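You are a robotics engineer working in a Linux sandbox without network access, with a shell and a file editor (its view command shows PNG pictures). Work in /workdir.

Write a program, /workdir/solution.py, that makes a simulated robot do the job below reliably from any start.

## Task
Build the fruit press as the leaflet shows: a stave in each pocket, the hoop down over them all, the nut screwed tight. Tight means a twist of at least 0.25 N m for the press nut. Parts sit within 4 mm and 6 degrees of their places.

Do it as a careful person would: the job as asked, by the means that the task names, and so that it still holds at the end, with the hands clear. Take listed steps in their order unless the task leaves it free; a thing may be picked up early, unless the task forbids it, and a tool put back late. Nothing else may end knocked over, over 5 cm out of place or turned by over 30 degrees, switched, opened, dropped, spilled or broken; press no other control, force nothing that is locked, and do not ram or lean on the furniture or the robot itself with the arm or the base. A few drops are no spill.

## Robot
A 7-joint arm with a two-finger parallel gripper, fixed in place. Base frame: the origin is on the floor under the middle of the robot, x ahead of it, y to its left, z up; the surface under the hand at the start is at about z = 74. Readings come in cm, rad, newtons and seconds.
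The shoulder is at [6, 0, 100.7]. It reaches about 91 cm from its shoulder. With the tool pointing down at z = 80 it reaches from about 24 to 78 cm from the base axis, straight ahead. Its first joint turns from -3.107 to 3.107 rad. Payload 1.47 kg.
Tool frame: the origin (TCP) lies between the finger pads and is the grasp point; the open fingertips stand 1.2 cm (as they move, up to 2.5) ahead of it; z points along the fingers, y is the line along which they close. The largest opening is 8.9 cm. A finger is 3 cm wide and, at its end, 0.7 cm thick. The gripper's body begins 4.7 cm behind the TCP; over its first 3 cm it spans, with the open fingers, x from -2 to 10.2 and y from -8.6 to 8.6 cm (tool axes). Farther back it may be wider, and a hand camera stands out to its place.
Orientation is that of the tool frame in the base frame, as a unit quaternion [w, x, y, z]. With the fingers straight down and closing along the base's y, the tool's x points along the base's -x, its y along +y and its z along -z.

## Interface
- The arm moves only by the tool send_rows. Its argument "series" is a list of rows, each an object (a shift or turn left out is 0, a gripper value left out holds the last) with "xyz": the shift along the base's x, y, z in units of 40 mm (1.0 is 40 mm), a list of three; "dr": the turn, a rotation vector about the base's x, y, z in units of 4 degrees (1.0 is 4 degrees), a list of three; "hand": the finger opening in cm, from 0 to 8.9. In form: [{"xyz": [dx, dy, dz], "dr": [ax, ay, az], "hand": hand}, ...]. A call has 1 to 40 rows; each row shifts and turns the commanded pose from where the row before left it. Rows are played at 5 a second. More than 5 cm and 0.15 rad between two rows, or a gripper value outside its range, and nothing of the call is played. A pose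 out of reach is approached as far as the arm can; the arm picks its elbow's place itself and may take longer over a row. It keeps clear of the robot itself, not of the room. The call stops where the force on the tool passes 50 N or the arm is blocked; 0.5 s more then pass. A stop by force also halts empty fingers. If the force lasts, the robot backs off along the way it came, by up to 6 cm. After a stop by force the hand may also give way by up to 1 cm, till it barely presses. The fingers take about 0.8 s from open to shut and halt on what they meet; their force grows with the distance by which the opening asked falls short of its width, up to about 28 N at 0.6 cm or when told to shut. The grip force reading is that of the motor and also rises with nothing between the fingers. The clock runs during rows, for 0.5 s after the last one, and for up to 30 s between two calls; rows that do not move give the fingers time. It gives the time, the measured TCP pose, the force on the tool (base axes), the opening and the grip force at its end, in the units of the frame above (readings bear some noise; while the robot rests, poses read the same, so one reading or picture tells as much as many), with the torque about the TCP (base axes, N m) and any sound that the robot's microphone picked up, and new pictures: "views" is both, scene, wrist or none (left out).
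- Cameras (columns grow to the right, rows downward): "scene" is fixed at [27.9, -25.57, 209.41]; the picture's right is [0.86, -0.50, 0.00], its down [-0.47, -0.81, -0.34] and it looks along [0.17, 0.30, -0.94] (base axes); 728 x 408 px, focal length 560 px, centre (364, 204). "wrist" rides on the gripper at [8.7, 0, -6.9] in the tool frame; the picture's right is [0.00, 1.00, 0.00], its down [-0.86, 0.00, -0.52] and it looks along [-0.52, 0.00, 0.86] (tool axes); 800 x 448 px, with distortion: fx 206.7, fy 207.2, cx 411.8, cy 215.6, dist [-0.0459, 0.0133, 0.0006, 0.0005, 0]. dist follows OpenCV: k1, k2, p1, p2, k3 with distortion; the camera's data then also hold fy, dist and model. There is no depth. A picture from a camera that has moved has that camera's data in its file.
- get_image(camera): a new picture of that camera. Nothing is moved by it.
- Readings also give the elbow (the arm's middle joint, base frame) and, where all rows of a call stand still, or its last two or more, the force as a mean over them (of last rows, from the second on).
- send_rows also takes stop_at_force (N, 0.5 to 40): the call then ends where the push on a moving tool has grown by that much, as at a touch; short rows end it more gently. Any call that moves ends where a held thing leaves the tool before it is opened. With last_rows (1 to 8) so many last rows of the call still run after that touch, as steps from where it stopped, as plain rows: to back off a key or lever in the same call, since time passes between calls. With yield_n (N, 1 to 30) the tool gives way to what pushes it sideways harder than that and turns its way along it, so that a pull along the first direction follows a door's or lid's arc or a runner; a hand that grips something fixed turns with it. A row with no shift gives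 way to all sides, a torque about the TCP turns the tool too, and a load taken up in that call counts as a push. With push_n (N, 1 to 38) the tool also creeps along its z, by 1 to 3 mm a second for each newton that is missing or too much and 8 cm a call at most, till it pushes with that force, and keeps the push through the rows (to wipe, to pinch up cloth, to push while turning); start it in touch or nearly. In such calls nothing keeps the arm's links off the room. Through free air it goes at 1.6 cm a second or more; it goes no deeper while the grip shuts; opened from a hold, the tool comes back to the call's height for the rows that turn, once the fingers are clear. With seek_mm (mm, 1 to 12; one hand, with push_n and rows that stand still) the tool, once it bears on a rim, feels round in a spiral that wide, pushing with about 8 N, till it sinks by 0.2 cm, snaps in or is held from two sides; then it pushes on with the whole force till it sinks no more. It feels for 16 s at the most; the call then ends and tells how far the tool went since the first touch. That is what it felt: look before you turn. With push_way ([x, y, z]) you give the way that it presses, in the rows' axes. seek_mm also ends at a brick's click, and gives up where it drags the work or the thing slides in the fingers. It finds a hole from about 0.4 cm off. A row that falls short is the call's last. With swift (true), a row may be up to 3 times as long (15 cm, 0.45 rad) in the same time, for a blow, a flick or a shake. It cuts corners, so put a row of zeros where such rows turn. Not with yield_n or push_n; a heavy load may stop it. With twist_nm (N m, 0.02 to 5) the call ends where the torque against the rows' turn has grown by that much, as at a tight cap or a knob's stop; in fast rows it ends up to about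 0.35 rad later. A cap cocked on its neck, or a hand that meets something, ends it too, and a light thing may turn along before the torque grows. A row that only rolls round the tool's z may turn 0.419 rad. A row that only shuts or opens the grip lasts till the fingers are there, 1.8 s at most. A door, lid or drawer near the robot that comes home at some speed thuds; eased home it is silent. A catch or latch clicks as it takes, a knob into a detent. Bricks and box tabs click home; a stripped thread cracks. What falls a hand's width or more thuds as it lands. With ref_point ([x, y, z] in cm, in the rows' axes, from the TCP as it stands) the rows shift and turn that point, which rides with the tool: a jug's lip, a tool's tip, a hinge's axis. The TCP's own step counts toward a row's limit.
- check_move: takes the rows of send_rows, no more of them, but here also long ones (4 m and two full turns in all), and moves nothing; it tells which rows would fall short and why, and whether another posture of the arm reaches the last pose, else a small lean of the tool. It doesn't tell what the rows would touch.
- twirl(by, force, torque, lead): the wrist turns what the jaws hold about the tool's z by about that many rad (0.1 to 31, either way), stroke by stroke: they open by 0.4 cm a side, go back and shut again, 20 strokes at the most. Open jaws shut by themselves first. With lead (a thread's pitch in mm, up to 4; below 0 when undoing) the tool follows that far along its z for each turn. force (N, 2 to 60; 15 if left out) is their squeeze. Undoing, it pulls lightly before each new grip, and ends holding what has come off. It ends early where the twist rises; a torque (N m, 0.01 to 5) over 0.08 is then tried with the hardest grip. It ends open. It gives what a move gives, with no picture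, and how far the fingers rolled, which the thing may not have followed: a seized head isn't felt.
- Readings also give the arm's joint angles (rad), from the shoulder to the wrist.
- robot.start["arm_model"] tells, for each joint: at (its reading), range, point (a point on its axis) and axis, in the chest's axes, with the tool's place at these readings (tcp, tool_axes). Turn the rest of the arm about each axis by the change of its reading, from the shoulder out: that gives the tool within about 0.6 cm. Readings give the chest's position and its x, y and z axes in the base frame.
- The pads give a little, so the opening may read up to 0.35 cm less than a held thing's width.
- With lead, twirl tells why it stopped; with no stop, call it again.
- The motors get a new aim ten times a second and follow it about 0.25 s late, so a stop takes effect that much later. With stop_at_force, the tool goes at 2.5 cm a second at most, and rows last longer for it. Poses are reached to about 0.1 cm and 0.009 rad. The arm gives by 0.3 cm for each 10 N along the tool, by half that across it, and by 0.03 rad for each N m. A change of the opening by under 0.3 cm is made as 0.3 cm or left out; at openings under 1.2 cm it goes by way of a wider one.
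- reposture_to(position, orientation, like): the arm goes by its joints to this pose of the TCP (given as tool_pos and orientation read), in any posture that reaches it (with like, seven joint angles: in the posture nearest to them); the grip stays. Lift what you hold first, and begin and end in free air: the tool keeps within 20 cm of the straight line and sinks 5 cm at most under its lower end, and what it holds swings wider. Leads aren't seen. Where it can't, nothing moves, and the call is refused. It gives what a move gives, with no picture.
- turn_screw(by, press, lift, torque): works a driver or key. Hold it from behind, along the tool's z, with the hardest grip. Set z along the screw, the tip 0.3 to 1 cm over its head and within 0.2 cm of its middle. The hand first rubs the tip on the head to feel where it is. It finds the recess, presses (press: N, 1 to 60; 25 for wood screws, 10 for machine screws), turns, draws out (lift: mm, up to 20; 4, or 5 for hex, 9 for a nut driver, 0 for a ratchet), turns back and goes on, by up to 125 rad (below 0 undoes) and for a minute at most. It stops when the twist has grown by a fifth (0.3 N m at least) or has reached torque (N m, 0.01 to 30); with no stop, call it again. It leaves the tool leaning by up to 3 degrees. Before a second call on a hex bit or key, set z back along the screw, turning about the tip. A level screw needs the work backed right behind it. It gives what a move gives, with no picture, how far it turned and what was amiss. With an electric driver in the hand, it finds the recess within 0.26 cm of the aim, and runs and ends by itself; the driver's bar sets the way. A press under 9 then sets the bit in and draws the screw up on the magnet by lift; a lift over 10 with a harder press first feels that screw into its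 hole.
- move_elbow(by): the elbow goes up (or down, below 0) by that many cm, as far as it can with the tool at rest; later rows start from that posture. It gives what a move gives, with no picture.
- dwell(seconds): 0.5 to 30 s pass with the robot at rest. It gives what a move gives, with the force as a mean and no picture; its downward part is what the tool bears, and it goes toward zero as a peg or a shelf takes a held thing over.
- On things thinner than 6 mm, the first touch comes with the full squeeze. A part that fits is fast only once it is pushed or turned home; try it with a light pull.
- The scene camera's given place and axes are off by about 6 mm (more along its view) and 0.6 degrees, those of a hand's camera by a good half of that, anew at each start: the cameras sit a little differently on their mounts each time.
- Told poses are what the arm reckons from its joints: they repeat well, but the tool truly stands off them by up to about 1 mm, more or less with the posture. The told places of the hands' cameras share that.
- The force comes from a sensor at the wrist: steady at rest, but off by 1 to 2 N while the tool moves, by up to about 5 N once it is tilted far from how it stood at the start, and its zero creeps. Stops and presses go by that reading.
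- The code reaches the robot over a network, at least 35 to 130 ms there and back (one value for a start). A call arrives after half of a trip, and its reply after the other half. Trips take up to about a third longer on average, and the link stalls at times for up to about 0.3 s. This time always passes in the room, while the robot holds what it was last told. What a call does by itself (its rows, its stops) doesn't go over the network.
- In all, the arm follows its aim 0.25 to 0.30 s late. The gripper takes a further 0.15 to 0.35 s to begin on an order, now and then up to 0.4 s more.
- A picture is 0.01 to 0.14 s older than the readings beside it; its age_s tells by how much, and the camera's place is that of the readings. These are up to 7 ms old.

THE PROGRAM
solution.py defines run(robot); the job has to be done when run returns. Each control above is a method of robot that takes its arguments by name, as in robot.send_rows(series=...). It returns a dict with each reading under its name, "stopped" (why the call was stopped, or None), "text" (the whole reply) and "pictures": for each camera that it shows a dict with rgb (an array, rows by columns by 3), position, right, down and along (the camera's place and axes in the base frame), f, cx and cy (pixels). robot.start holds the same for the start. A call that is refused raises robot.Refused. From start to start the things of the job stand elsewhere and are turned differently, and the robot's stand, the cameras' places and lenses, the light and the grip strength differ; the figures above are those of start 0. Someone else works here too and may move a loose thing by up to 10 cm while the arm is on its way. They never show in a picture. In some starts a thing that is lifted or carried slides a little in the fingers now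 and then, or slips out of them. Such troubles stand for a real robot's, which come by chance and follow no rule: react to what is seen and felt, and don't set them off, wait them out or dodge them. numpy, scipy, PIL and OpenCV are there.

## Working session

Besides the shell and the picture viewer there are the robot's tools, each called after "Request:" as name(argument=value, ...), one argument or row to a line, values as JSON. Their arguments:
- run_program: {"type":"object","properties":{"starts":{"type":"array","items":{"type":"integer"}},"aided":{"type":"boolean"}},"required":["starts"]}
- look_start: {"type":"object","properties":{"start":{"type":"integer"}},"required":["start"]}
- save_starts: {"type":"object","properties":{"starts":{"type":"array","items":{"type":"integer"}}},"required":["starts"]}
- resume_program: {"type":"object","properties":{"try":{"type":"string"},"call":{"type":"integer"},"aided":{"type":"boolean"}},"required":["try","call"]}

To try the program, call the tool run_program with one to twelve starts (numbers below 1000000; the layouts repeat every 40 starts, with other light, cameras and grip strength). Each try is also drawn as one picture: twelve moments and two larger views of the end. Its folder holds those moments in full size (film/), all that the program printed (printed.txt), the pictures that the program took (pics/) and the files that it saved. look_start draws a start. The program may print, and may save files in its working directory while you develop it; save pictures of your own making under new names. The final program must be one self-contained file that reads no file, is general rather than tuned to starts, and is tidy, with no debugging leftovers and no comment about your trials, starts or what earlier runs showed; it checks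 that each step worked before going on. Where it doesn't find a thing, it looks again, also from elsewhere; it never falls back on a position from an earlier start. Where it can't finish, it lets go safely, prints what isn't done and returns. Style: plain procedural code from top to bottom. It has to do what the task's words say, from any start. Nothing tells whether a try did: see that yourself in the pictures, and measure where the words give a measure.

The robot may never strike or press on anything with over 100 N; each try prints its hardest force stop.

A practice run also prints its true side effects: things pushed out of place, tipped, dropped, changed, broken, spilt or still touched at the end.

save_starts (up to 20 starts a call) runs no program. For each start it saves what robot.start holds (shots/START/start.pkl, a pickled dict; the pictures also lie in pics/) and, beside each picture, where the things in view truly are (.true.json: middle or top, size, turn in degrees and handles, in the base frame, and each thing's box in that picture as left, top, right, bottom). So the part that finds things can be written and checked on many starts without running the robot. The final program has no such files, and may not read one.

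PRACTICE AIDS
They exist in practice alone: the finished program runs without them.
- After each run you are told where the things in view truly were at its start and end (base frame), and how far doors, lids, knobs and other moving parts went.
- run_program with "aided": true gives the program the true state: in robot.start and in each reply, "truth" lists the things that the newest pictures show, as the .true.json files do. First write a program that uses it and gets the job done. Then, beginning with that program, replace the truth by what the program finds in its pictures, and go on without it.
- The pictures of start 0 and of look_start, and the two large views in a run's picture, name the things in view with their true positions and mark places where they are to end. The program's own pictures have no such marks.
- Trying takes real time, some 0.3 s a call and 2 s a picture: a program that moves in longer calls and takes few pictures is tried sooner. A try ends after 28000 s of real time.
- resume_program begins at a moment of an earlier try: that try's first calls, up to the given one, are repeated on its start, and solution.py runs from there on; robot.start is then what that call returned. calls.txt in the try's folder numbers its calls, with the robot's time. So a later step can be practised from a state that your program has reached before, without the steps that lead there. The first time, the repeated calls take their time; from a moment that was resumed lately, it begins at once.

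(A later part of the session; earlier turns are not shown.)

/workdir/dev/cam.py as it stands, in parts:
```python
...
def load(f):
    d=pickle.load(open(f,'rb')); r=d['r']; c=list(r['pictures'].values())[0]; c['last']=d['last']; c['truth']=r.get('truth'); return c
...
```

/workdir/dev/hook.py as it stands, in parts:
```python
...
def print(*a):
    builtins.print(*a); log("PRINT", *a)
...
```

```bash
cd /workdir; cat src/e_find.py src/z_run.py
```

```text
# ---------------------------------------------------------------- finding things

LEVEL = (0.5, 0.5, 0.01, 0.001, 0.001, 0.1)      # doubt about a thing that stands flat
LOOSE = (0.5, 0.5, 0.5, 0.3, 0.3, 0.3)           # doubt about a thing that may lie any way


def middle_of(kind, frame):
    return apply(frame, kind.middle)


def around(frame, without=None):
    """The known things that might hide something at this pose."""
    return [thing for name, thing in things.items()
            if name != without and thing.kind not in (TRAY, RACK) and apart(thing.pose, frame) < 18]


def resting(kind, axes, level):
    """A part's pose in a given attitude with its middle over the origin and its lowest point on a level."""
    points = apply(axes, kind.skin)
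    return shifted(axes, -middle_of(kind, axes) * (1, 1, 0) + UP * (level - points[:, 2].min()))


def refine(name, kind, guess, views):
    """Fit a pose to pictures. What very nearly stands on the table or a board is set exactly on it."""
    others = around(guess, name)
    if kind in (PAN, TRAY, RACK):
        return fit(kind, guess, views, LEVEL, others)
    frame, mark = fit(kind, guess, views, LOOSE, others)
    for level in (TABLE, BOARD):
        if tilt_of(frame) < 0.25 and abs(frame[2, 3] - level) < 0.5:
            flat = pose((*frame[:2, 3], level), rot(UP * azimuth(frame[:3, 0])))
            flat, flat_mark = fit(kind, flat, views, LEVEL, others, reaches=(2, 1.5, 1.5))
            if flat_mark > 0.93 * mark and abs(dip(terrain(without=name), flat, kind.skin)) < 0.3:
                return flat, flat_mark
    return frame, mark


def locate(name, kind, views, place, radius):
    """The pose near a place at which the pictures best show a thing, or None."""
    if kind in (PAN, TRAY, RACK):
        rests = [shifted(rest, UP * TABLE) for rest in kind.rests]
    else:
        rests = [resting(kind, rest, level) for rest in kind.rests for level in (TABLE, BOARD)]
    heights = terrain(without=name)
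    best, best_mark, tried = None, 0.55 * kind.clear, []
    for guess in scan(kind, rests, views, place, radius):
        points, middle = apply(guess, kind.skin[::7]), middle_of(kind, guess)
        buried = np.mean(heights[cells(points)] > points[:, 2] + 0.3) > 0.6
        if buried or sum(np.linalg.norm(middle - other) < 2.5 for other in tried) >= 4:
            continue
        tried.append(middle)
        frame, mark = refine(name, kind, guess, views)
        if mark > best_mark:
            best, best_mark = frame, mark
        if len(tried) == 12:
            break
    return best


def glance(place, distance):
    """Two pictures of a stretch of the table."""
    return [look(place - 12 * heading(bearing(place)), distance, pitch=0.55), look(place, distance, pitch=0.3)]


def inspect(name, kind, guess):
    """Look at a thing from close by and note its exact pose. False where it is not there."""
    things[name] = thing = Bag(kind=kind, pose=guess, fitted=False, views=[])
    middle = middle_of(kind, guess)
    if kind in (PAN, TRAY, RACK):
        thing.views = glance(middle, 31)
    else:
        pitch = np.clip((np.hypot(*(middle - arm.shoulder)[:2]) - 55) / 45, 0.1, 0.65)
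        distance = 21 if kind is HOOP else 18
        thing.views = [look(middle, distance, -0.4, pitch + 0.5), look(middle, distance, 0, pitch)]
    thing.pose, mark = refine(name, kind, guess, thing.views)
    if mark < 0.6 * kind.clear:
        del things[name]
    return name in things


def find(name, kind, near, views=None, radius=16):
    """Look for a thing near a place, then all over the table."""
    things.pop(name, None)
    near = np.array([*near[:2], BOARD])
    sweep = [arm.shoulder * (1, 1, 0) + UP * BOARD + reach * heading(angle)
             for reach in (45, 70) for angle in np.arange(-1.5, 1.6, 0.5)]
    for place in [near] + sorted(sweep, key=lambda other: np.linalg.norm(other - near)):
        guess = locate(name, kind, views or glance(place, 27 if place is near else 42), place, radius)
        if guess is not None and inspect(name, kind, guess):
            return
        views, radius = None, 20
    raise Trouble(f"the {name} is nowhere to be seen")


def face_spout(frame, views):
    """Of the ten turns that fit the pan's pockets, the one that puts the red spout at its -y."""
    spots = np.array([(x, y, 2.4) for x in (-0.3, 0, 0.3) for y in (-9.5, -9.8)])
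    redness = []
    for turn in spins(10):
        colours = []
        for view in views:
            camera = view.tool @ eye.mount
            seen = ~blocked([ring(0, 8.9, 2.8, 4.7)], spots, apply(inverse(frame @ turn), camera[:3, 3]))
            colours.append(sample(view.image, project(camera, apply(frame @ turn, spots))[None])[0][seen])
        colours = np.vstack(colours + [np.ones(3)])
        redness.append(np.median(colours[:, 0] / (colours.sum(1) + 10)))
    return frame @ spins(10)[np.argmax(redness)]


def calibrate(guess):
    """Look at the pan from all sides, and fit its pose and the camera's place on the hand together."""
    things["pan"] = pan = Bag(kind=PAN, pose=guess, fitted=False)
    target = guess[:3, 3] + 4 * UP
    pan.views = [look(target, distance, turn, pitch) for distance, turn, pitch in
                 ((24, -2.2, 0), (24, -1.57, -0.4), (24, 0, 0.54), (24, 1.57, -0.4), (24, 2.0, 0), (30, 0, 0.54))]
    eye.mount = eye.told_mount
    frame, _ = fit(PAN, guess, pan.views[-1:], (1, 1, 0.3, 0.001, 0.001, 0.2), reaches=(6, 4, 3, 2))
    frame[2, 3] = TABLE
    frame, _ = fit(PAN, frame, pan.views, (1, 1, 0.02, 0.001, 0.001, 0.1), reaches=(10, 8, 6, 4, 3, 2, 2, 1.5, 1.5),
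                   mount_doubt=(0.4, 0.4, 0.4, 0.006, 0.006, 0.006))
    pan.pose = face_spout(frame, pan.views)
    return min(agreement(PAN, frame, [view]) for view in pan.views) > 0.6 * PAN.clear


def find_pan():
    for angle in (0, 0.7, -0.7, 1.4, -1.4) * 2:
        place = arm.shoulder * (1, 1, 0) + UP * TABLE + 52 * heading(angle)
        view = look(place, 42, pitch=0.75)
        guess = locate("pan", PAN, [view], place, 38)
        if guess is not None and calibrate(guess):
            return view
        eye.mount = eye.told_mount
    raise Trouble("the pan is nowhere to be seen")


def survey():
    """Find the pan, the two boards and the parts on and beside them."""
    views = [find_pan(), things["pan"].views[-1]]
    centre = things["pan"].pose[:3, 3]
    find("rack", RACK, centre, views, 45)
    rack = things["rack"]
    for number, (x, y) in enumerate(SOCKETS):
        things[f"stave {number}"] = Bag(kind=STAVE, pose=rack.pose @ pose((x, y, BOARD - TABLE)), fitted=False, views=rack.views)
    find("tray", TRAY, centre, views, 45)
    tray = things["tray"]
    for name, kind in PARTS.items():
        guess = locate(name, kind, tray.views, tray.pose[:3, 3], 24)
        if guess is None:
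            find(name, kind, tray.pose[:3, 3])
        else:
            things[name] = Bag(kind=kind, pose=guess, fitted=False, views=[])


def wake(robot):
    """Take in the start's readings and bring the arm into a plain posture, high over the table."""
    start, camera = robot.start, robot.start["pictures"]["wrist"]
    arm.robot, arm.held, arm.readings = robot, None, 1
    arm.shoulder = np.add(start["chest position"], np.dot(start["arm_model"]["point"][0], start["chest axes"]))
    note(start)
    arm.aim = arm.tool
    eye.f, eye.fy, eye.cx, eye.cy = (float(camera[key]) for key in ("f", "fy", "cx", "cy"))
    eye.dist = [float(value) for value in camera["dist"]]
    axes = Rotation.from_matrix(np.c_[camera["right"], camera["down"], camera["along"]]).as_matrix()
    eye.mount = eye.told_mount = inverse(arm.tool) @ pose(camera["position"], axes)
    play([shifted(arm.aim, UP * lift) for lift in np.linspace(0, max(0, TABLE + 36 - arm.tool[2, 3]), 6)])
    angle = float(np.clip(bearing(arm.tool[:3, 3]), -0.6, 0.6))
    x, y, z, w = Rotation.from_matrix(attitude(angle)).as_quat().tolist()
    place = arm.shoulder * (1, 1, 0) + 38 * heading(angle) + UP * (TABLE + 36)
    note(robot.reposture_to(position=place.tolist(), orientation=[w, x, y, z], like=[angle, -0.4, 0, 2.0, 0, 1.5, 0]))
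    arm.aim = arm.tool


# ---------------------------------------------------------------- the job

def next_stave():
    """The loose stave nearest to the pan; where none is known, one that has still to be found."""
    loose = [name for name, thing in things.items() if thing.kind is STAVE and not thing.fitted]
    if loose:
        return min(loose, key=lambda name: apart(things[name].pose, things["pan"].pose))
    return next(name for name in (f"stave {number}" for number in range(10)) if name not in things)


def withdraw():
    """After a mishap, let go of what is not held fast and rise."""
    if not arm.held:
        play([arm.aim], min(arm.opening + 1.0, 8.9))
    play([shifted(arm.aim, UP * lift) for lift in (1, 2, 4, 6, 6)])


def install(name, kind, seat, put):
    """Bring one part to its seat (a pose in the pan's frame), starting over after a mishap."""
    last_seen, sure = things["pan"].pose[:3, 3], True
    arm.failed_grips = []
    for _ in range(7):
        try:
            if not arm.held:
                if name in things:
                    last_seen = middle_of(kind, things[name].pose)
                if not (name in things and ((sure and things[name].views) or inspect(name, kind, things[name].pose))):
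                    find(name, kind, last_seen)
                frame, grip, goal, to_seat = plan(name, seat)
                take(name, frame, grip)
                if not to_seat:
                    set_down(goal)
                    continue
                place = inverse(things["pan"].pose) @ goal
            put(place)
            if kind is NUT or seated(name, kind, place):
                return
            print(f"{name}: it does not sit in its place")
        except Trouble as trouble:
            print(f"{name}: {trouble}")
            last_seen, sure = arm.tool[:3, 3], False
            withdraw()
    raise Trouble(f"the {name} is not in its place")


def run(robot):
    try:
        wake(robot)
        survey()
        install("strainer", STRAINER, pose((0, 0, 3.4)), put_on_spindle)
        install("plate", PLATE, pose((0, 0, 4.8)), put_on_spindle)
        for turn in spins(10):
            install(next_stave(), STAVE, turn @ pose((5.2, 0, 3.4)), put_stave)
        install("hoop", HOOP, pose((0, 0, 9.4)), put_hoop)
        install("spacer", SPACER, pose((0, 0, 9.0)), put_on_spindle)
        install("washer", WASHER, pose((0, 0, 12.2)), put_on_spindle)
        pan = things["pan"].pose
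        install("nut", NUT, spin(bearing(pan[:3, 3]) + 1.5 - azimuth(pan[:3, 0])) @ pose((0, 0, 13.0)), put_nut)
        go(shifted(arm.aim, 8 * UP))
        print("The press is built.")
    except Trouble as trouble:
        print(f"Not done: {trouble}")
```

```bash
cd /workdir; cat src/f_handle.py; cat dev/hook.py dev/lg.sh dev/build.sh dev/t.py
```

```text
# ---------------------------------------------------------------- taking a part

def easiest(grip, goals):
    """The goals for a part in this grip that the arm can reach and rise from, the easiest first."""
    tools = np.array(goals) @ grip.tool
    costs = strain(tools) + strain(pose(8 * UP) @ tools)
    return [goals[index] for index in np.argsort(costs) if costs[index] < np.inf]


def free_spots(name):
    """Flat places on and between the boards with room to set a part down and take it afresh, the handiest first."""
    thing, heights = things[name], terrain(without=name)
    boards = np.vstack([apply(things[board].pose, things[board].kind.edges[:, :3]) for board in ("rack", "tray")])
    hull = cv2.convexHull(boards[:, :2].astype(np.float32))
    footprint = skin_of([ring(0, np.hypot(*thing.kind.skin.T[:2]).max() + 1.5, 0, 0.1)], 0.5)
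    spots = []
    for reach in np.arange(40, 69, 3.5):
        for angle in np.arange(-1.6, 1.6, 0.07):
            spot = arm.shoulder * (1, 1, 0) + reach * heading(angle)
            if cv2.pointPolygonTest(hull, spot[:2].tolist(), True) > 5:
                under = heights[cells(footprint + spot)]
                if np.ptp(under) < 0.3 and under.max() < BOARD + 0.3:
                    spots.append(spot + UP * under.max())
    spots.sort(key=lambda spot: np.linalg.norm(spot - thing.pose[:3, 3]))
    return [spot for count, spot in enumerate(spots) if count % 3 == 0][:10]


def set_down_goals(kind, grip, spots):
    """Upright poses at the spots; a squat part may be let go leaning, as it rights itself."""
    ease = np.clip(grip.pitch, -0.35, 0.35) if kind in (NUT, SPACER) and abs(grip.pitch) > 0.8 else 0
    leaning = resting(kind, pose(axes=rot(-ease * grip.tool[:3, 1])), 0)
    return [pose(spot) @ turn @ leaning for spot in spots for turn in spins(12)]


def plan(name, seat):
    """Choose a grip and where to take the part: its seat if that grip allows, else a free spot.

    Returns the part's pose as the grip counts it, the grip, the goal, and whether that is the seat.
    """
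    thing, pan = things[name], things["pan"].pose
    kind, heights = thing.kind, terrain(0.25, without=name)
    frames = [thing.pose] + ([] if kind.flip is None else [thing.pose @ kind.flip])
    choices = [(frame, grip) for frame in frames for grip in kind.grips]
    tools = np.array([frame @ grip.tool for frame, grip in choices])
    costs = (strain(tools) + strain(tools @ pose(-7 * UP))) / 2 + [grip.cost for _, grip in choices]
    costs += sum(1.0 / (1 + np.linalg.norm(tools - failed, axis=(1, 2))) for failed in arm.failed_grips)
    order = [index for index in np.argsort(costs) if costs[index] < np.inf]
    skins = {grip.width: hand_skin(grip.width, min(grip.width + 1.6, 8.9)) for grip in {g.width: g for g in kind.grips}.values()}
    for to_seat in (True, False):
        spots = [] if to_seat else free_spots(name)
        for index in order:
            frame, grip = choices[index]
            if (to_seat and not grip.seats) or dip(heights, tools[index], skins[grip.width]) > -0.04:
                continue
            if to_seat:
                goals = easiest(grip, [pan @ seat @ turn for turn in kind.alike])
            else:
                goals = easiest(grip, set_down_goals(kind, grip, spots)) if spots else []
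                goals = [goal for goal in goals[:20] if dip(heights, goal @ grip.tool, skins[grip.width]) < -0.04]
            if goals:
                return frame, grip, goals[0], to_seat
    raise Trouble("no grip reaches it")


def take(name, frame, grip):
    """Pick a part up, after a last look at it."""
    thing = things[name]
    travel(frame @ grip.tool @ pose(-7 * UP), hand=min(grip.width + 1.6, 8.9))
    view, others = snap(), around(frame, name)
    frame, _ = fit(thing.kind, frame, thing.views + [view], LEVEL if tilt_of(frame) < 0.01 else LOOSE, others, reaches=(3, 2, 1.5, 1.5))
    if agreement(thing.kind, frame, [view], others) < 0.5 * thing.kind.clear:
        raise Trouble("it is no longer where it was")
    thing.pose, tool = frame, frame @ grip.tool
    arm.failed_grips.append(tool)
    go(tool @ pose(-3 * UP))
    if feel(tool, 6, 0.3) and apart(arm.tool, tool) > 0.3:
        raise Trouble("the fingers met something on the way to it")
    go(tool)
    settle(tool)
    set_hand(0)
    if abs(arm.opening - grip.width) > 0.5:
        raise Trouble("the fingers missed it")
    error = inverse(tool) @ arm.tool
    in_hand = inverse(grip.tool @ pose(error[:3, 3] * (1, 0, 1), rot(turn_of(error) * (0, 1, 0))))
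    arm.held = Bag(name=name, kind=thing.kind, pose=in_hand, width=arm.opening)
    del things[name]
    go(shifted(arm.aim, UP * (2.2 if thing.kind is STAVE else 1.2)), step=0.7)
    arm.failed_grips.pop()


def tool_for(goal):
    return goal @ inverse(arm.held.pose)


def held_height():
    return (arm.tool @ arm.held.pose)[2, 3]


def measure_held(view):
    """Fit how the part sits between the pads, which leave it free to slide and to turn about the closing line."""
    held = arm.held
    pads = view.tool @ pose((0, 0, fingertip(held.width) - 0.8))
    doubt = (0.3, 0.05, 0.3, 0.02, 0.05, 0.08 if held.kind is HOOP else 0.02)
    start = view.tool @ held.pose
    frame, mark = fit(held.kind, start, [view], doubt, around(start), reaches=(4, 3, 2, 2), about=pads)
    if mark < 0.8 * held.kind.clear:
        for slide in np.ndindex(3, 3, 3):
            x, z, pitch = (np.array(slide) - 1) * (0.4, 0.4, 0.12)
            moved = pads @ pose((x, 0, z), rot((0, pitch, 0))) @ inverse(pads) @ start
            other, other_mark = fit(held.kind, moved, [view], doubt, around(start), reaches=(6, 4, 3, 2, 2), about=pads)
            if other_mark > mark + 0.05:
                frame, mark = other, other_mark
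    held.pose = inverse(view.tool) @ frame


def let_go(spare=0.9):
    """Open the fingers a little and rise clear of the part."""
    width, arm.held = arm.opening, None
    set_hand(min(width + spare, 8.9))
    go(shifted(arm.aim, 3 * UP), step=1.0)


def set_down(goal):
    """Stand the held part on a free spot."""
    name, kind = arm.held.name, arm.held.kind
    travel(tool_for(shifted(goal, 1.5 * UP)))
    measure_held(snap())
    go(tool_for(shifted(goal, 0.5 * UP)))
    feel(tool_for(shifted(goal, -0.4 * UP)), 3, 0.1)
    let_go(1.6)
    things[name] = Bag(kind=kind, pose=pose(goal[:3, 3], rot(UP * azimuth(goal[:3, 0]))), fitted=False, views=[])


# ---------------------------------------------------------------- putting a part in its place

def move_pan(frame):
    """Note a new pose of the pan and of all that sits in it."""
    change = frame @ inverse(things["pan"].pose)
    for name, thing in things.items():
        if name == "pan" or thing.fitted:
            thing.pose = change @ thing.pose


def pan_is_there(view):
    pan = things["pan"].pose
    frame, mark = fit(PAN, pan, [view], (0.1, 0.1, 0.005, 0.0005, 0.0005, 0.01), around(pan, "pan"), reaches=(4, 3, 2, 1.5))
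    if mark > 0.55 * PAN.clear:
        move_pan(frame)
    return mark > 0.55 * PAN.clear


def refind_pan():
    centre = things["pan"].pose[:3, 3]
    views = glance(centre + 4 * UP, 36)
    frame, _ = refine("pan", PAN, things["pan"].pose, views)
    if agreement(PAN, frame, views, around(frame, "pan")) < 0.6 * PAN.clear:
        frame = locate("pan", PAN, views, centre, 16)
    if frame is None:
        raise Trouble("the pan is no longer to be seen")
    move_pan(frame)
    views = [look(frame[:3, 3] + 4 * UP, 28, turn, 0.3) for turn in (-1.5, 0, 1.5)]
    move_pan(face_spout(fit(PAN, frame, views, LEVEL, around(frame, "pan"))[0], views))


def way_round(start, end):
    """Waypoints for a stave that keep it outside the pan on its way to the end."""
    centre = things["pan"].pose[:3, 3] * (1, 1, 0)
    (first, distance), (last, radius) = ((azimuth(each[:3, 3] - centre), np.hypot(*(each[:3, 3] - centre)[:2])) for each in (start, end))
    sweep = wrap(last - first)
    sweep = np.sign(sweep) * max(0, abs(sweep) - np.arccos(min(1, radius / distance)))
    angles = last - np.linspace(sweep, 0, int(abs(sweep) / 0.5) + 2)
    return [pose(centre + radius * heading(angle) + UP * end[2, 3], end[:3, :3]) for angle in angles]


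def hover(seat, above):
    """Carry the held part to a pose given from its seat, and look at how it and the pan stand."""
    for _ in range(3):
        goal = things["pan"].pose @ above @ seat
        way = way_round(arm.tool @ arm.held.pose, goal) if arm.held.kind is STAVE else [goal]
        travel(*[tool_for(each) for each in way])
        view = snap()
        if pan_is_there(view):
            measure_held(view)
            return
        refind_pan()
    raise Trouble("the pan does not stay in its place")


def insert(goal, mouth, entry, offsets):
    """Lower the held part until it is `entry` cm into an opening at the height `mouth`, trying beside it where it lands on the edge."""
    for offset in offsets:
        aim = shifted(goal, offset + UP * (mouth - goal[2, 3]))
        above = tool_for(shifted(aim, 0.45 * UP))
        go(shifted(arm.aim, UP * max(0, above[2, 3] - arm.aim[2, 3])), above, step=1.5)
        settle(above, arm.held.pose[:3, 3])
        feel(tool_for(shifted(aim, -UP * (entry + 0.15))), 4, 0.12)
        if held_height() < mouth - entry:
            return
    go(shifted(arm.aim, UP))
    raise Trouble("it does not go in")


def lower(height):
    """Slide the entered part on down to a height, giving way to what pushes it sideways."""
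    for _ in range(4):
        if not feel(shifted(arm.aim, UP * (height - held_height())), 5, 0.25) or held_height() < height + 0.3:
            return
        sideways = arm.force * (1, 1, 0)
        go(shifted(arm.aim, 0.1 * UP + 0.1 * sideways / max(np.linalg.norm(sideways), 2)))


def spiral(step):
    return [np.zeros(3)] + [turns * step * heading(2 * np.pi * k / count) for turns, count in ((1, 6), (2, 10)) for k in range(count)]


def put_stave(seat):
    outward = seat[:3, 3] * (1, 1, 0) / 5.2
    hover(seat, pose(5.3 * outward + 2.4 * UP))
    goal = things["pan"].pose @ seat
    outward = things["pan"].pose[:3, :3] @ outward
    along = np.cross(UP, outward)
    go(tool_for(shifted(goal, 2.4 * UP + 5.3 * outward)), tool_for(shifted(goal, 2.4 * UP)), step=1.2)
    insert(goal, goal[2, 3] + 1.7, 0.4, [a * along + b * outward for b in (0, 0.2, -0.2) for a in (0, 0.14, -0.14, 0.28, -0.28)])
    lower(goal[2, 3] + 0.05)
    let_go(0.5)


def put_hoop(seat):
    hover(seat, pose(UP * (SPINDLE_TOP + 0.9 - seat[2, 3])))
    goal = things["pan"].pose @ seat
    go(tool_for(shifted(goal, UP * (held_height() - goal[2, 3]))))
    insert(goal, goal[2, 3] + 1.6, 0.6, spiral(0.2))
    lower(goal[2, 3])
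    let_go(1.0)


def put_on_spindle(seat):
    """Thread a part on the spindle and take it down as far as the hand has room; from there it slides."""
    hover(seat, pose(UP * (SPINDLE_TOP + 0.9 - seat[2, 3])))
    goal = things["pan"].pose @ seat
    insert(goal, TABLE + SPINDLE_TOP, 0.8, spiral(0.15))
    room = dip(terrain(), tool_for(goal), hand_skin(arm.opening, arm.opening + 0.9))
    lower(goal[2, 3] + max(0.05, min(room + 0.3, SPINDLE_TOP - seat[2, 3] - 1)))
    let_go()


def turned(frame, angle):
    """A pose turned about the spindle."""
    axis = pose(things["pan"].pose[:3, 3])
    return axis @ spin(angle) @ inverse(axis) @ frame


def stroke():
    """Turn the nut clockwise by half a turn, pressing lightly. True where the twist has begun to rise."""
    return play([turned(arm.aim, -np.pi * k / 15) for k in range(1, 16)], push_n=5, twist_nm=0.2)


def regrip():
    """Let go of the nut, turn the wrist back over its wings and grip it again."""
    held, arm.held = arm.held, None
    gripped = pose((*tool_on_axis(held)[:2], arm.tool[2, 3]), attitude(azimuth(arm.tool[:3, 0]) + np.pi))
    set_hand(held.width + 1.2)
    go(shifted(arm.aim, 2.6 * UP), shifted(gripped, 2.6 * UP))
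    if feel(gripped, 6, 0.4) and apart(arm.tool, gripped) > 0.5:
        raise Trouble("the fingers met the nut's wings")
    settle(gripped)
    set_hand(0)
    if abs(arm.opening - held.width) > 0.4:
        raise Trouble("the fingers missed the nut")
    arm.held = held


def tool_on_axis(held):
    return things["pan"].pose[:3, 3]


def tighten():
    """Turn on in small steps until the wrist feels the nut's twist. False where it does not come."""
    for _ in range(14):
        play([turned(arm.aim, -np.radians(2))] + [turned(arm.aim, -np.radians(2))] * 2)
        if arm.torque[2] > 0.4:
            return True
    return False


def put_nut(seat):
    hover(seat, pose(UP * (SPINDLE_TOP + 0.9 - seat[2, 3])))
    goal = things["pan"].pose @ seat
    insert(goal, TABLE + SPINDLE_TOP, 0.3, spiral(0.15))
    for _ in range(24):
        if stroke() and tighten():
            let_go(1.2)
            return
        regrip()
    raise Trouble("it does not screw down")


def seated(name, kind, seat):
    """Look whether a part that was just let go sits in its place, and note where it is."""
    goal = things["pan"].pose @ seat
    go(shifted(arm.aim, 2 * UP))
    view, others = snap(), around(goal)
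    doubt = (0.08, 0.08, 0.5, 0.02, 0.02, 0.1)
    fits = [fit(kind, shifted(goal, UP * lift), [view], doubt, others) for lift in (0, 0.5, 1, 1.5)]
    frame, mark = max(fits, key=lambda entry: entry[1])
    good = mark > 0.5 * kind.clear and apart(frame, goal) < 0.35
    things[name] = Bag(kind=kind, pose=goal if good else frame, fitted=good, views=[])
    return good


# ================= development hook (not part of the final program)
import pickle, time, builtins, json
DEV = Bag(n=0, truth=None, log=open("log.txt", "w"), t0=time.time(), sim=0, calls=0)
np.set_printoptions(precision=2, suppress=True, linewidth=200)
def log(*a):
    builtins.print(f"[{DEV.calls} {DEV.sim:.0f}s]", *a, file=DEV.log, flush=True)
def ypr(f): return np.r_[f[:3, 3], np.degrees(azimuth(f[:3, 0])), np.degrees(tilt_of(f))].round(2)
class Spy:
    def __init__(s, robot): s._r = robot; s.start = robot.start; s.Refused = robot.Refused
    def __getattr__(s, name):
        f = getattr(s._r, name)
        def call(**kw):
            r = f(**kw); DEV.calls += 1; DEV.sim = r.get("time_s", DEV.sim)
            if name == "get_image":
                DEV.truth = r.get("truth")
                rec = dict(rgb=r["pictures"]["wrist"]["rgb"], tool=arm.tool, opening=arm.opening, truth=DEV.truth, eye=dict(vars(eye)), shoulder=arm.shoulder,
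                           things={k: t.pose for k, t in things.items()}, held=arm.held and (arm.held.name, arm.held.pose), call=DEV.calls)
                pickle.dump(rec, open(f"v{DEV.n:03d}.pkl", "wb")); log("pic", DEV.n); DEV.n += 1
            elif "tool_pos" in r:
                heard = [l for l in r["text"].split("\n") if "heard" in l]
                log(" ", name, len(kw.get("series", [])), {k: v for k, v in kw.items() if k not in ("series", "like", "position", "orientation")} or "", r["tool_pos"], "F", r["force"], "T", r["wrist_torque"], "w", r["gripper_width"], "J", np.round(r["joint angles"], 1), (r["stopped"] or "")[:60], *heard)
            return r
        return call
def print(*a):
    builtins.print(*a); log("PRINT", *a)
_fit = fit
KINDS = {id(v): k for k, v in list(globals().items()) if isinstance(v, Bag) and hasattr(v, "solids")}
def fit(kind, start, views, *a, **k):
    f, m = _fit(kind, start, views, *a, **k)
    log("    fit", KINDS.get(id(kind)), len(views), ypr(start), "->", ypr(f), round(float(m), 2)); return f, m
_run = run
def run(robot):
    try: _run(Spy(robot))
    except Exception:
        import traceback; print(traceback.format_exc()[-400:])
    builtins.print("sim", DEV.sim, "calls", DEV.calls, "pics", DEV.n, "real", round(time.time() - DEV.t0))
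#!/bin/bash
# lg.sh run pattern before after
grep -m${5:-1} -B$3 -A$4 -E "$2" runs/$1/log.txt | sed -E 's/ +/ /g; s/send_rows/sr/; s/\{.stop_at_force.: ([0-9.]+)\}/f\1/; s/ J \[[^]]*\]//; s/\[ /[/g; s/ \]/]/g' | cut -c1-${6:-150}
#!/bin/bash
# build.sh [extra files...]: concatenates the sources, extras and the dev hook
cd /workdir; cat src/[a-z]_*.py "$@" dev/hook.py > solution.py; python3 -c "import ast;ast.parse(open('solution.py').read())"
import sys,glob,pickle,time,numpy as np,cv2
sys.path.insert(0,'/workdir/dev')
import cam as C
exec("".join(open(f).read() for f in sorted(glob.glob("/workdir/src/[a-z]_*.py"))),globals())
np.set_printoptions(precision=3,suppress=True,linewidth=170)
def qpose(r):
    q=r['orientation']; return pose(r['tool_pos'],Rotation.from_quat([q[1],q[2],q[3],q[0]]).as_matrix())
def oldview(f):
    c=C.load(f); v=make_view(c['rgb'],qpose(c['last']),c['last']['gripper_width']); v.rgb=c['rgb']; v.truth=c['truth']
    eye.f,eye.fy,eye.cx,eye.cy,eye.dist=c['f'],c['fy'],c['cx'],c['cy'],[float(x) for x in c['dist']]
    return v
NOM=pose((8.69,0,-6.95),Rotation.from_matrix(np.array([[0,1,0],[-0.856,0,-0.517],[-0.517,0,0.856]]).T).as_matrix())
x4=np.load('/workdir/dev/cal4.npy'); M4=NOM@pose(x4[:3],rot(-x4[3:6]))
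def over(v,items,centre,half,size=400,gam=1.3,others=(),txt=''):
    cam=v.tool@eye.mount; u=project(cam,np.array(centre,float)); d=max(3,apply(inverse(cam),np.array(centre,float))[2]); s=size/(2*half*eye.f/d)
    M=np.array([[s,0,size/2-s*u[0]],[0,s,size/2-s*u[1]]])
    im=cv2.warpAffine(np.ascontiguousarray(v.rgb[:,:,::-1]),M,(size,size),flags=cv2.INTER_CUBIC); im=(255*(im/255.)**(1/gam)).astype(np.uint8)
    for kind,fr in items:
        P=apply(fr,outline(kind,fr,v,others)[:,:3]) if hasattr(kind,'solids') else apply(fr,kind[:,:3])
        for p in project(cam,P)*s+M[:,2]: cv2.circle(im,(int(round(p[0]*4)),int(round(p[1]*4))),4,(0,255,0),-1,cv2.LINE_AA,2)
    if txt: cv2.putText(im,txt,(3,14),0,0.5,(0,255,255),1)
    return im
def ypr(f): return np.r_[f[:3,3],np.degrees(azimuth(f[:3,0])),np.degrees(tilt_of(f))].round(2)
def groupfit(kind,groups,frame,V,others=(),reach=1.5,its=6):
    "groups: name->(fn(a,b)->edges,a,b); fits a,b of each with the pose fixed"
    out={}
    for name,(fn,*x) in groups.items():
        x=np.array(x,float)
        for it in range(its):
            A=np.eye(len(x))*4.; b=np.zeros(len(x)); cl=[]; rs=[]
            for i,v in enumerate(V):
                fr=frame[i] if isinstance(frame,list) else frame
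                cam=v.tool@eye.mount; E=fn(*x)
                k2=Bag(solids=kind.solids,edges=np.c_[E]); vis=outline(k2,fr,v,others); m=(np.abs(E[:,None,:]-vis[None]).sum(2)<1e-9).any(1) if len(vis) else np.zeros(len(E),bool)
                if m.sum()<3: continue
                px,n=traced(cam,carried(fr,E[m])); off,c=edge_offsets(v.image,px,n,reach)
                J=[]
                for k in range(len(x)):
                    E2=fn(*(x+1e-3*np.eye(len(x))[k])); J.append(((project(cam,apply(fr,E2[m,:3]))-px)*n).sum(1)/1e-3 if len(E2)==len(E) else 0*off)
                J=np.array(J).T; w=c/(1+(off/0.7)**2); A+=J.T@(w[:,None]*J); b+=J.T@(w*off); cl.append(c); rs.append(off[c>0.5])
            x+=np.linalg.solve(A,b)
        rs=np.concatenate(rs); out[name]=x; print(name,x,'clear',np.concatenate(cl).mean().round(2),'mad',np.median(np.abs(rs)).round(2),len(rs))
    return out
KN={'pan':PAN,'rack':RACK,'tray':TRAY,**PARTS}
def kindof(n): return STAVE if n.startswith('stave') else KN[n]
def rec(d,i,restore=True):
    r=pickle.load(open(f'{d}/v{i:03d}.pkl','rb')); vars(eye).update(r['eye']); arm.shoulder=r['shoulder']
    v=make_view(r['rgb'],r['tool'],r['opening']); v.rgb=r['rgb']; v.truth=r['truth']; v.call=r['call']
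    if r['held']: v.held=Bag(name=r['held'][0],kind=kindof(r['held'][0]),pose=r['held'][1],width=r['opening'])
    if restore:
        things.clear()
        for n,p in r['things'].items(): things[n]=Bag(kind=kindof(n),pose=p,fitted=False,views=[])
    return v
def why(name):
    thing=things[name]; kind=thing.kind; heights=terrain(0.25,without=name)
    frames=[thing.pose]+([] if kind.flip is None else [thing.pose@kind.flip]); ch=[(f,g) for f in frames for g in kind.grips]
    tools=np.array([f@g.tool for f,g in ch]); c=strain(tools)+strain(tools@pose(-7*UP)); ok=np.where(c<np.inf)[0]
    sk={w:hand_skin(w,min(w+1.6,8.9)) for w in {g.width for g in kind.grips}}
    d=np.array([dip(heights,tools[i],sk[ch[i][1].width]) for i in ok]); print(name,len(ch),len(ok),'clear',(d<-0.04).sum(),np.sort(d)[:3],sorted({(ch[i][1].width,round(np.degrees(ch[i][1].pitch))) for i in ok[d<-0.04]}),len(free_spots(name)))
    return ch,ok[d<-0.04],sk,heights
```

```bash
cd /workdir; ls runs; ls runs/015_start2 | head -20; cat runs/015_start2/printed.txt; cat runs/015_start14/printed.txt; cat runs/015_start9/printed.txt
```

```text
002_start1
004_start4
005_start4
006_start4
007_start4
008_start4
009_start4
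010_start4
011_start4
012_start4
013_start4
014_start14
014_start2
014_start30
014_start33
014_start6
014_start9
015_start14
015_start2
015_start9
calls.txt
film
film.png
log.txt
pics
printed.txt
solution.py
v000.pkl
v001.pkl
v002.pkl
v003.pkl
v004.pkl
v005.pkl
v006.pkl
v007.pkl
v008.pkl
v009.pkl
v010.pkl
v011.pkl
v012.pkl
stave 5: it does not sit in its place
stave 5: no grip reaches it
stave 5: no grip reaches it
stave 5: no grip reaches it
stave 5: no grip reaches it
stave 5: no grip reaches it
stave 5: no grip reaches it
Not done: the stave 5 is not in its place
sim 522.1 calls 251 pics 59 real 508
strainer: the fingers missed it
stave 0: it does not sit in its place
stave 4: it does not sit in its place
stave 4: it does not sit in its place
stave 4: it does not sit in its place
stave 4: it is no longer where it was
stave 4: the fingers met something on the way to it
stave 4: no grip reaches it
stave 4: no grip reaches it
Not done: the stave 4 is not in its place
sim 794.7 calls 380 pics 83 real 747
stave 1: it does not sit in its place
stave 0: it does not sit in its place
nut: the fingers met the nut's wings
nut: a place is out of sight
nut: a place is out of sight
Not done: the arm fell short
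sim 1251.8 calls 569 pics 100 real 1333
```

View /workdir/start0/pics/000_scene.png

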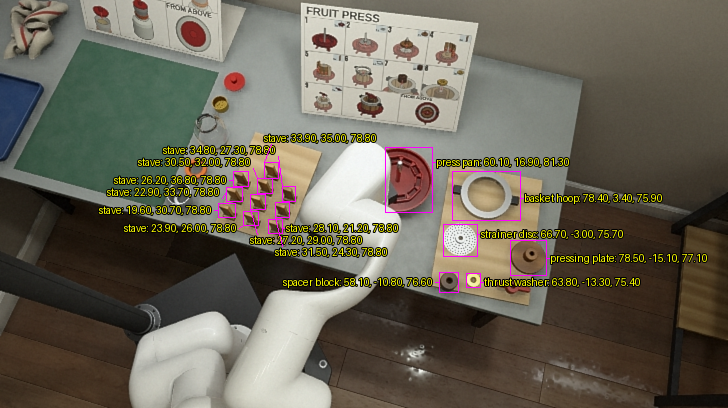

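```bash
cd /workdir; dev/lg.sh 015_start14 "fingers missed" 14 3; echo ======; dev/lg.sh 015_start14 "stave 0: it does not" 26 6
```

```text
[25 130s] sr 13 [40.81, -42.22, 83.64] F [-0.7, 0.1, -0.4] T [-0.07, -0.11, 0.06] w 8.89 
[26 130s] pic 11
[27 133s] sr 13 [42.09, -46.33, 84.63] F [-0.5, 0.4, -0.1] T [-0.07, -0.06, 0.01] w 8.89 
[28 133s] pic 12
[28 133s] fit STRAINER 2 [41.86 -46.2 75. 0.28 0.01] -> [41.81 -46.24 75. 0.21 0.08] 0.78
[28 133s] fit STRAINER 2 [41.81 -46.24 75. 0.21 0.] -> [41.81 -46.24 75. 0.2 0.] 0.78
[29 135s] sr 2 [42.04, -46.3, 85.54] F [-0.7, 0.2, -0.4] T [-0.03, -0.1, 0.02] w 8.89 
[30 138s] sr 7 [41.77, -46.24, 84.94] F [-0.5, 0.5, -0.3] T [-0.07, -0.05, 0.01] w 3.93 
[31 138s] pic 13
[31 138s] fit STRAINER 3 [41.81 -46.24 75. 0.2 0.] -> [41.82 -46.25 75. 0.15 0.01] 0.78
[32 139s] sr 4 [41.88, -46.28, 80.93] F [-0.5, 0.5, -0.6] T [-0.08, -0.06, 0.0] w 3.93 
[33 142s] sr 12 f6 [41.86, -46.26, 77.92] F [-0.7, 0.1, 0.4] T [-0.01, -0.1, 0.01] w 3.93 
[34 144s] sr 3 [41.86, -46.27, 77.93] F [-0.5, 0.3, 0.2] T [-0.05, -0.07, 0.0] w 3.93 
[35 145s] sr 1 [41.86, -46.27, 77.93] F [-0.4, -0.1, -0.1] T [0.02, -0.06, 0.0] w 0.0 
[35 145s] PRINT strainer: the fingers missed it
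[36 146s] sr 1 [41.86, -46.27, 77.93] F [-0.6, -0.1, -0.1] T [0.02, -0.09, 0.0] w 0.99 
[37 148s] sr 5 [41.84, -46.23, 83.92] F [-0.5, 0.1, 0.0] T [-0.01, -0.07, 0.01] w 0.99 
[38 149s] sr 2 [41.84, -46.27, 85.55] F [-0.4, -0.2, -0.2] T [0.03, -0.05, 0.0] w 0.99 
======
[143 343s] sr 4 [32.77, -4.59, 86.52] F [-0.6, 0.1, -0.1] T [-0.02, -0.08, 0.0] w 2.6 
[144 346s] sr 11 f6 [32.85, -4.63, 83.49] F [-0.4, -0.1, 0.0] T [0.0, -0.04, 0.01] w 2.6 
[145 347s] sr 3 [32.86, -4.62, 83.51] F [-0.4, -0.1, -0.1] T [-0.01, -0.05, 0.01] w 2.6 
[146 348s] sr 3 [32.86, -4.62, 83.51] F [-0.2, 0.0, -0.3] T [-0.01, -0.02, 0.01] w 2.6 
[147 350s] sr 3 [32.86, -4.62, 83.51] F [-0.3, -0.1, -0.3] T [0.01, -0.04, 0.01] w 2.6 
[148 351s] sr 3 [32.76, -4.64, 83.5] F [-0.4, 0.0, -0.2] T [-0.01, -0.05, 0.01] w 2.6 
[149 352s] sr 1 [32.76, -4.63, 83.5] F [-0.1, 0.1, -0.1] T [-0.02, -0.05, 0.01] w 0.99 
[150 354s] sr 6 [32.76, -4.61, 85.76] F [-0.9, -0.1, -0.7] T [0.0, -0.12, 0.0] w 0.99 
[151 358s] sr 16 [39.58, -20.58, 88.31] F [-0.8, 0.2, -0.6] T [-0.05, -0.11, 0.01] w 0.99 
[152 358s] pic 35
[152 358s] fit PAN 1 [48.71 -25.84 74.02 77.3 0.05] -> [48.67 -25.84 74.01 77.13 0.04] 0.89
[152 358s] fit STAVE 1 [39.7 -20.39 79.81 -30.67 0.14] -> [39.77 -20.36 79.84 -30.62 1.35] 0.6
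[153 360s] sr 9 [44.26, -23.2, 88.32] F [-0.8, 0.0, -0.4] T [-0.01, -0.12, 0.01] w 0.99 
[154 362s] sr 5 [44.23, -23.21, 88.11] F [-0.8, 0.3, -0.3] T [-0.05, -0.11, 0.02] w 0.99 
[155 363s] sr 3 [44.24, -23.21, 88.02] F [-0.5, 0.1, -0.3] T [-0.04, -0.06, 0.01] w 0.99 
[156 364s] sr 3 [44.18, -23.33, 88.02] F [-0.5, 0.0, -0.2] T [-0.02, -0.05, 0.02] w 0.99 
[157 367s] sr 10 f4 [44.27, -23.27, 87.07] F [0.3, 0.7, -0.5] T [0.03, -0.1, 0.02] w 0.99 
[158 369s] sr 6 f5 [44.24, -23.26, 86.02] F [-0.2, 0.1, -0.1] T [0.0, -0.13, 0.02] w 0.99 
[159 370s] sr 1 [44.21, -23.27, 86.01] F [-0.6, -0.1, 0.0] T [-0.01, -0.08, 0.02] w 1.51 
[160 372s] sr 6 [44.18, -23.29, 88.99] F [-0.7, 0.2, -0.4] T [-0.04, -0.1, 0.02] w 1.51 
[161 373s] sr 3 [44.17, -23.3, 90.99] F [-0.6, 0.0, -0.3] T [-0.02, -0.07, 0.01] w 1.51 
[162 373s] pic 36
[162 373s] fit STAVE 1 [44.21 -23.17 77.42 -30.87 0.04] -> [44.21 -23.28 77.34 -31.82 0.96] 0.57
[162 373s] fit STAVE 1 [44.21 -23.17 77.92 -30.87 0.04] -> [44.17 -22.97 77.95 -29.96 2.89] 0.62
[162 373s] fit STAVE 1 [44.21 -23.17 78.42 -30.87 0.04] -> [44.18 -23.11 78.61 -30.98 0.73] 0.51
[162 373s] fit STAVE 1 [44.21 -23.17 78.92 -30.87 0.04] -> [44.12 -23.21 78.95 -30.89 0.76] 0.53
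[162 373s] PRINT stave 0: it does not sit in its place
[163 375s] sr 2 [44.2, -23.29, 92.21] F [-0.9, -0.1, 0.1] T [0.0, -0.12, 0.01] w 1.51 
[164 380s] sr 19 [41.64, -19.91, 89.58] F [-1.3, 0.0, 0.1] T [-0.04, -0.17, 0.11] w 8.89 
[165 380s] pic 37
[166 383s] sr 13 [44.29, -23.35, 90.57] F [-0.9, -0.1, -0.2] T [-0.01, -0.13, 0.02] w 8.89 
[167 383s] pic 38
[167 383s] fit STAVE 2 [44.17 -22.97 77.95 -29.96 2.89] -> [44.06 -22.97 77.39 -33.69 2.22] 0.46
```

```bash
cd /workdir; dev/lg.sh 015_start14 "fingers missed" 0 40 | grep -v " sr " | head -30; python3 - <<'E'
exec(open('dev/t.py').read())
for i in range(10,20):
    r=pickle.load(open(f'runs/015_start14/v{i:03d}.pkl','rb'))
    print(i,r['call'],[ (t) for t in (r['truth'] or []) if 'strainer' in str(t)][:1])
E
```

```text
[35 145s] PRINT strainer: the fingers missed it
[40 154s] pic 14
[42 157s] pic 15
[42 157s] fit STRAINER 2 [41.82 -46.25 75. 0.15 0.01] -> [41.77 -46.44 75.04 0.06 4.6] 0.07
[42 157s] fit STRAINER 2 [41.77 -46.44 75. 0.06 0.] -> [41.76 -46.44 75. 0.06 0.] 0.07
[44 160s] pic 16
[46 164s] pic 17
[46 164s] fit STRAINER 2 [38.84 -53.93 75.8 -0. 12.] -> [38.84 -54. 75.07 -0.11 0.44] 0.73
[46 164s] fit STRAINER 2 [38.84 -54. 75. -0.11 0.] -> [38.82 -54. 75. -0.11 0.01] 0.73
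[46 164s] fit STRAINER 2 [38.71 -54.2 74.8 -0.55 12.] -> [38.82 -54.02 74.95 -0.03 0.66] 0.73
[46 164s] fit STRAINER 2 [38.82 -54.02 75. -0.03 0.] -> [38.82 -54.01 75. -0.03 0.01] 0.73
[46 164s] fit STRAINER 2 [38.84 -54.28 74.8 -0. 12.] -> [38.82 -54.02 74.96 -0.22 0.5] 0.73
[46 164s] fit STRAINER 2 [38.82 -54.02 75. -0.22 0.] -> [38.82 -54.01 75. -0.22 0.01] 0.73
[46 164s] fit STRAINER 2 [39.06 -53.85 75.8 -0.55 12.] -> [38.91 -54.01 75.42 -0.61 11.9] 0.58
[46 164s] fit STRAINER 2 [38.91 -54.01 75. -0.61 0.] -> [38.82 -54.01 75. -0.61 0.01] 0.73
[46 164s] fit STRAINER 2 [53.76 -49.85 75.8 0.55 12.] -> [53.81 -49.85 75.88 0.49 11.31] 0.37
[46 164s] fit STRAINER 2 [54.11 -50.35 75.8 -0.55 12.] -> [54. -50.25 75.69 0.28 2.2] 0.35
[46 164s] fit STRAINER 2 [54.24 -50.78 75.8 -0. 12.] -> [54.06 -50.76 76.04 0.32 8.83] 0.27
[46 164s] fit STRAINER 2 [54.46 -50.2 74.8 0.55 12.] -> [54.09 -50.13 74.98 -0.06 7.13] 0.31
[46 164s] fit STRAINER 2 [54.09 -50.13 75. -0.06 0.] -> [54.03 -50.11 75. -0.06 0.] 0.27
[46 164s] fit STRAINER 2 [31.97 -46.7 74.8 -0.55 12.] -> [32.18 -46.55 75.01 -0.78 14.08] 0.29
[46 164s] fit STRAINER 2 [32.18 -46.55 75. -0.78 0.] -> [32.14 -46.54 75. -0.78 0.] 0.24
[46 164s] fit STRAINER 2 [31.84 -46.63 74.8 0. 12.] -> [32.01 -46.56 75.11 0.77 8.23] 0.24
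[46 164s] fit STRAINER 2 [32.01 -46.56 75. 0.77 0.] -> [32.06 -46.56 75. 0.77 0.] 0.25
[46 164s] fit STRAINER 2 [31.97 -46.85 74.8 0.55 12.] -> [32.03 -46.59 74.67 0.68 12.43] 0.24
[46 164s] fit STRAINER 2 [32.03 -46.59 75. 0.68 0.] -> [32.07 -46.59 75. 0.68 0.] 0.25
[46 164s] fit STRAINER 2 [31.84 -46.78 74.95 0. 0.] -> [32. -46.69 75.16 -0.01 4.59] 0.24
[46 164s] fit STRAINER 2 [32. -46.69 75. -0.01 0.] -> [32.06 -46.66 75. -0.01 0.] 0.26
[48 168s] pic 18
[50 172s] pic 19
10 24 [{'name': 'strainer disc', 'centre': [41.9, -46.2, 75.7], 'size': [8.2, 8.2, 1.4], 'yaw': -87.0, 'tilt': 0, 'foot_top_z': [75.0, 76.4]}]
11 26 [{'name': 'strainer disc', 'centre': [41.9, -46.2, 75.7], 'size': [8.2, 8.2, 1.4], 'yaw': -87.0, 'tilt': 0, 'foot_top_z': [75.0, 76.4]}]
12 28 [{'name': 'strainer disc', 'centre': [41.9, -46.2, 75.7], 'size': [8.2, 8.2, 1.4], 'yaw': -87.0, 'tilt': 0, 'foot_top_z': [75.0, 76.4]}]
13 31 [{'name': 'strainer disc', 'centre': [41.9, -46.2, 75.7], 'size': [8.2, 8.2, 1.4], 'yaw': -87.0, 'tilt': 0, 'foot_top_z': [75.0, 76.4]}]
14 40 [{'name': 'strainer disc', 'centre': [38.9, -54.0, 75.7], 'size': [8.2, 8.2, 1.4], 'yaw': -84.0, 'tilt': 0, 'foot_top_z': [75.0, 76.4]}]
15 42 [{'name': 'strainer disc', 'centre': [38.9, -54.0, 75.7], 'size': [8.2, 8.2, 1.4], 'yaw': -84.0, 'tilt': 0, 'foot_top_z': [75.0, 76.4]}]
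16 44 [{'name': 'strainer disc', 'centre': [38.9, -54.0, 75.7], 'size': [8.2, 8.2, 1.4], 'yaw': -84.0, 'tilt': 0, 'foot_top_z': [75.0, 76.4]}]
17 46 [{'name': 'strainer disc', 'centre': [38.9, -54.0, 75.7], 'size': [8.2, 8.2, 1.4], 'yaw': -84.0, 'tilt': 0, 'foot_top_z': [75.0, 76.4]}]
18 48 [{'name': 'strainer disc', 'centre': [38.9, -54.0, 75.7], 'size': [8.2, 8.2, 1.4], 'yaw': -84.0, 'tilt': 0, 'foot_top_z': [75.0, 76.4]}]
19 50 [{'name': 'strainer disc', 'centre': [38.9, -54.0, 75.7], 'size': [8.2, 8.2, 1.4], 'yaw': -84.0, 'tilt': 0, 'foot_top_z': [75.0, 76.4]}]
```

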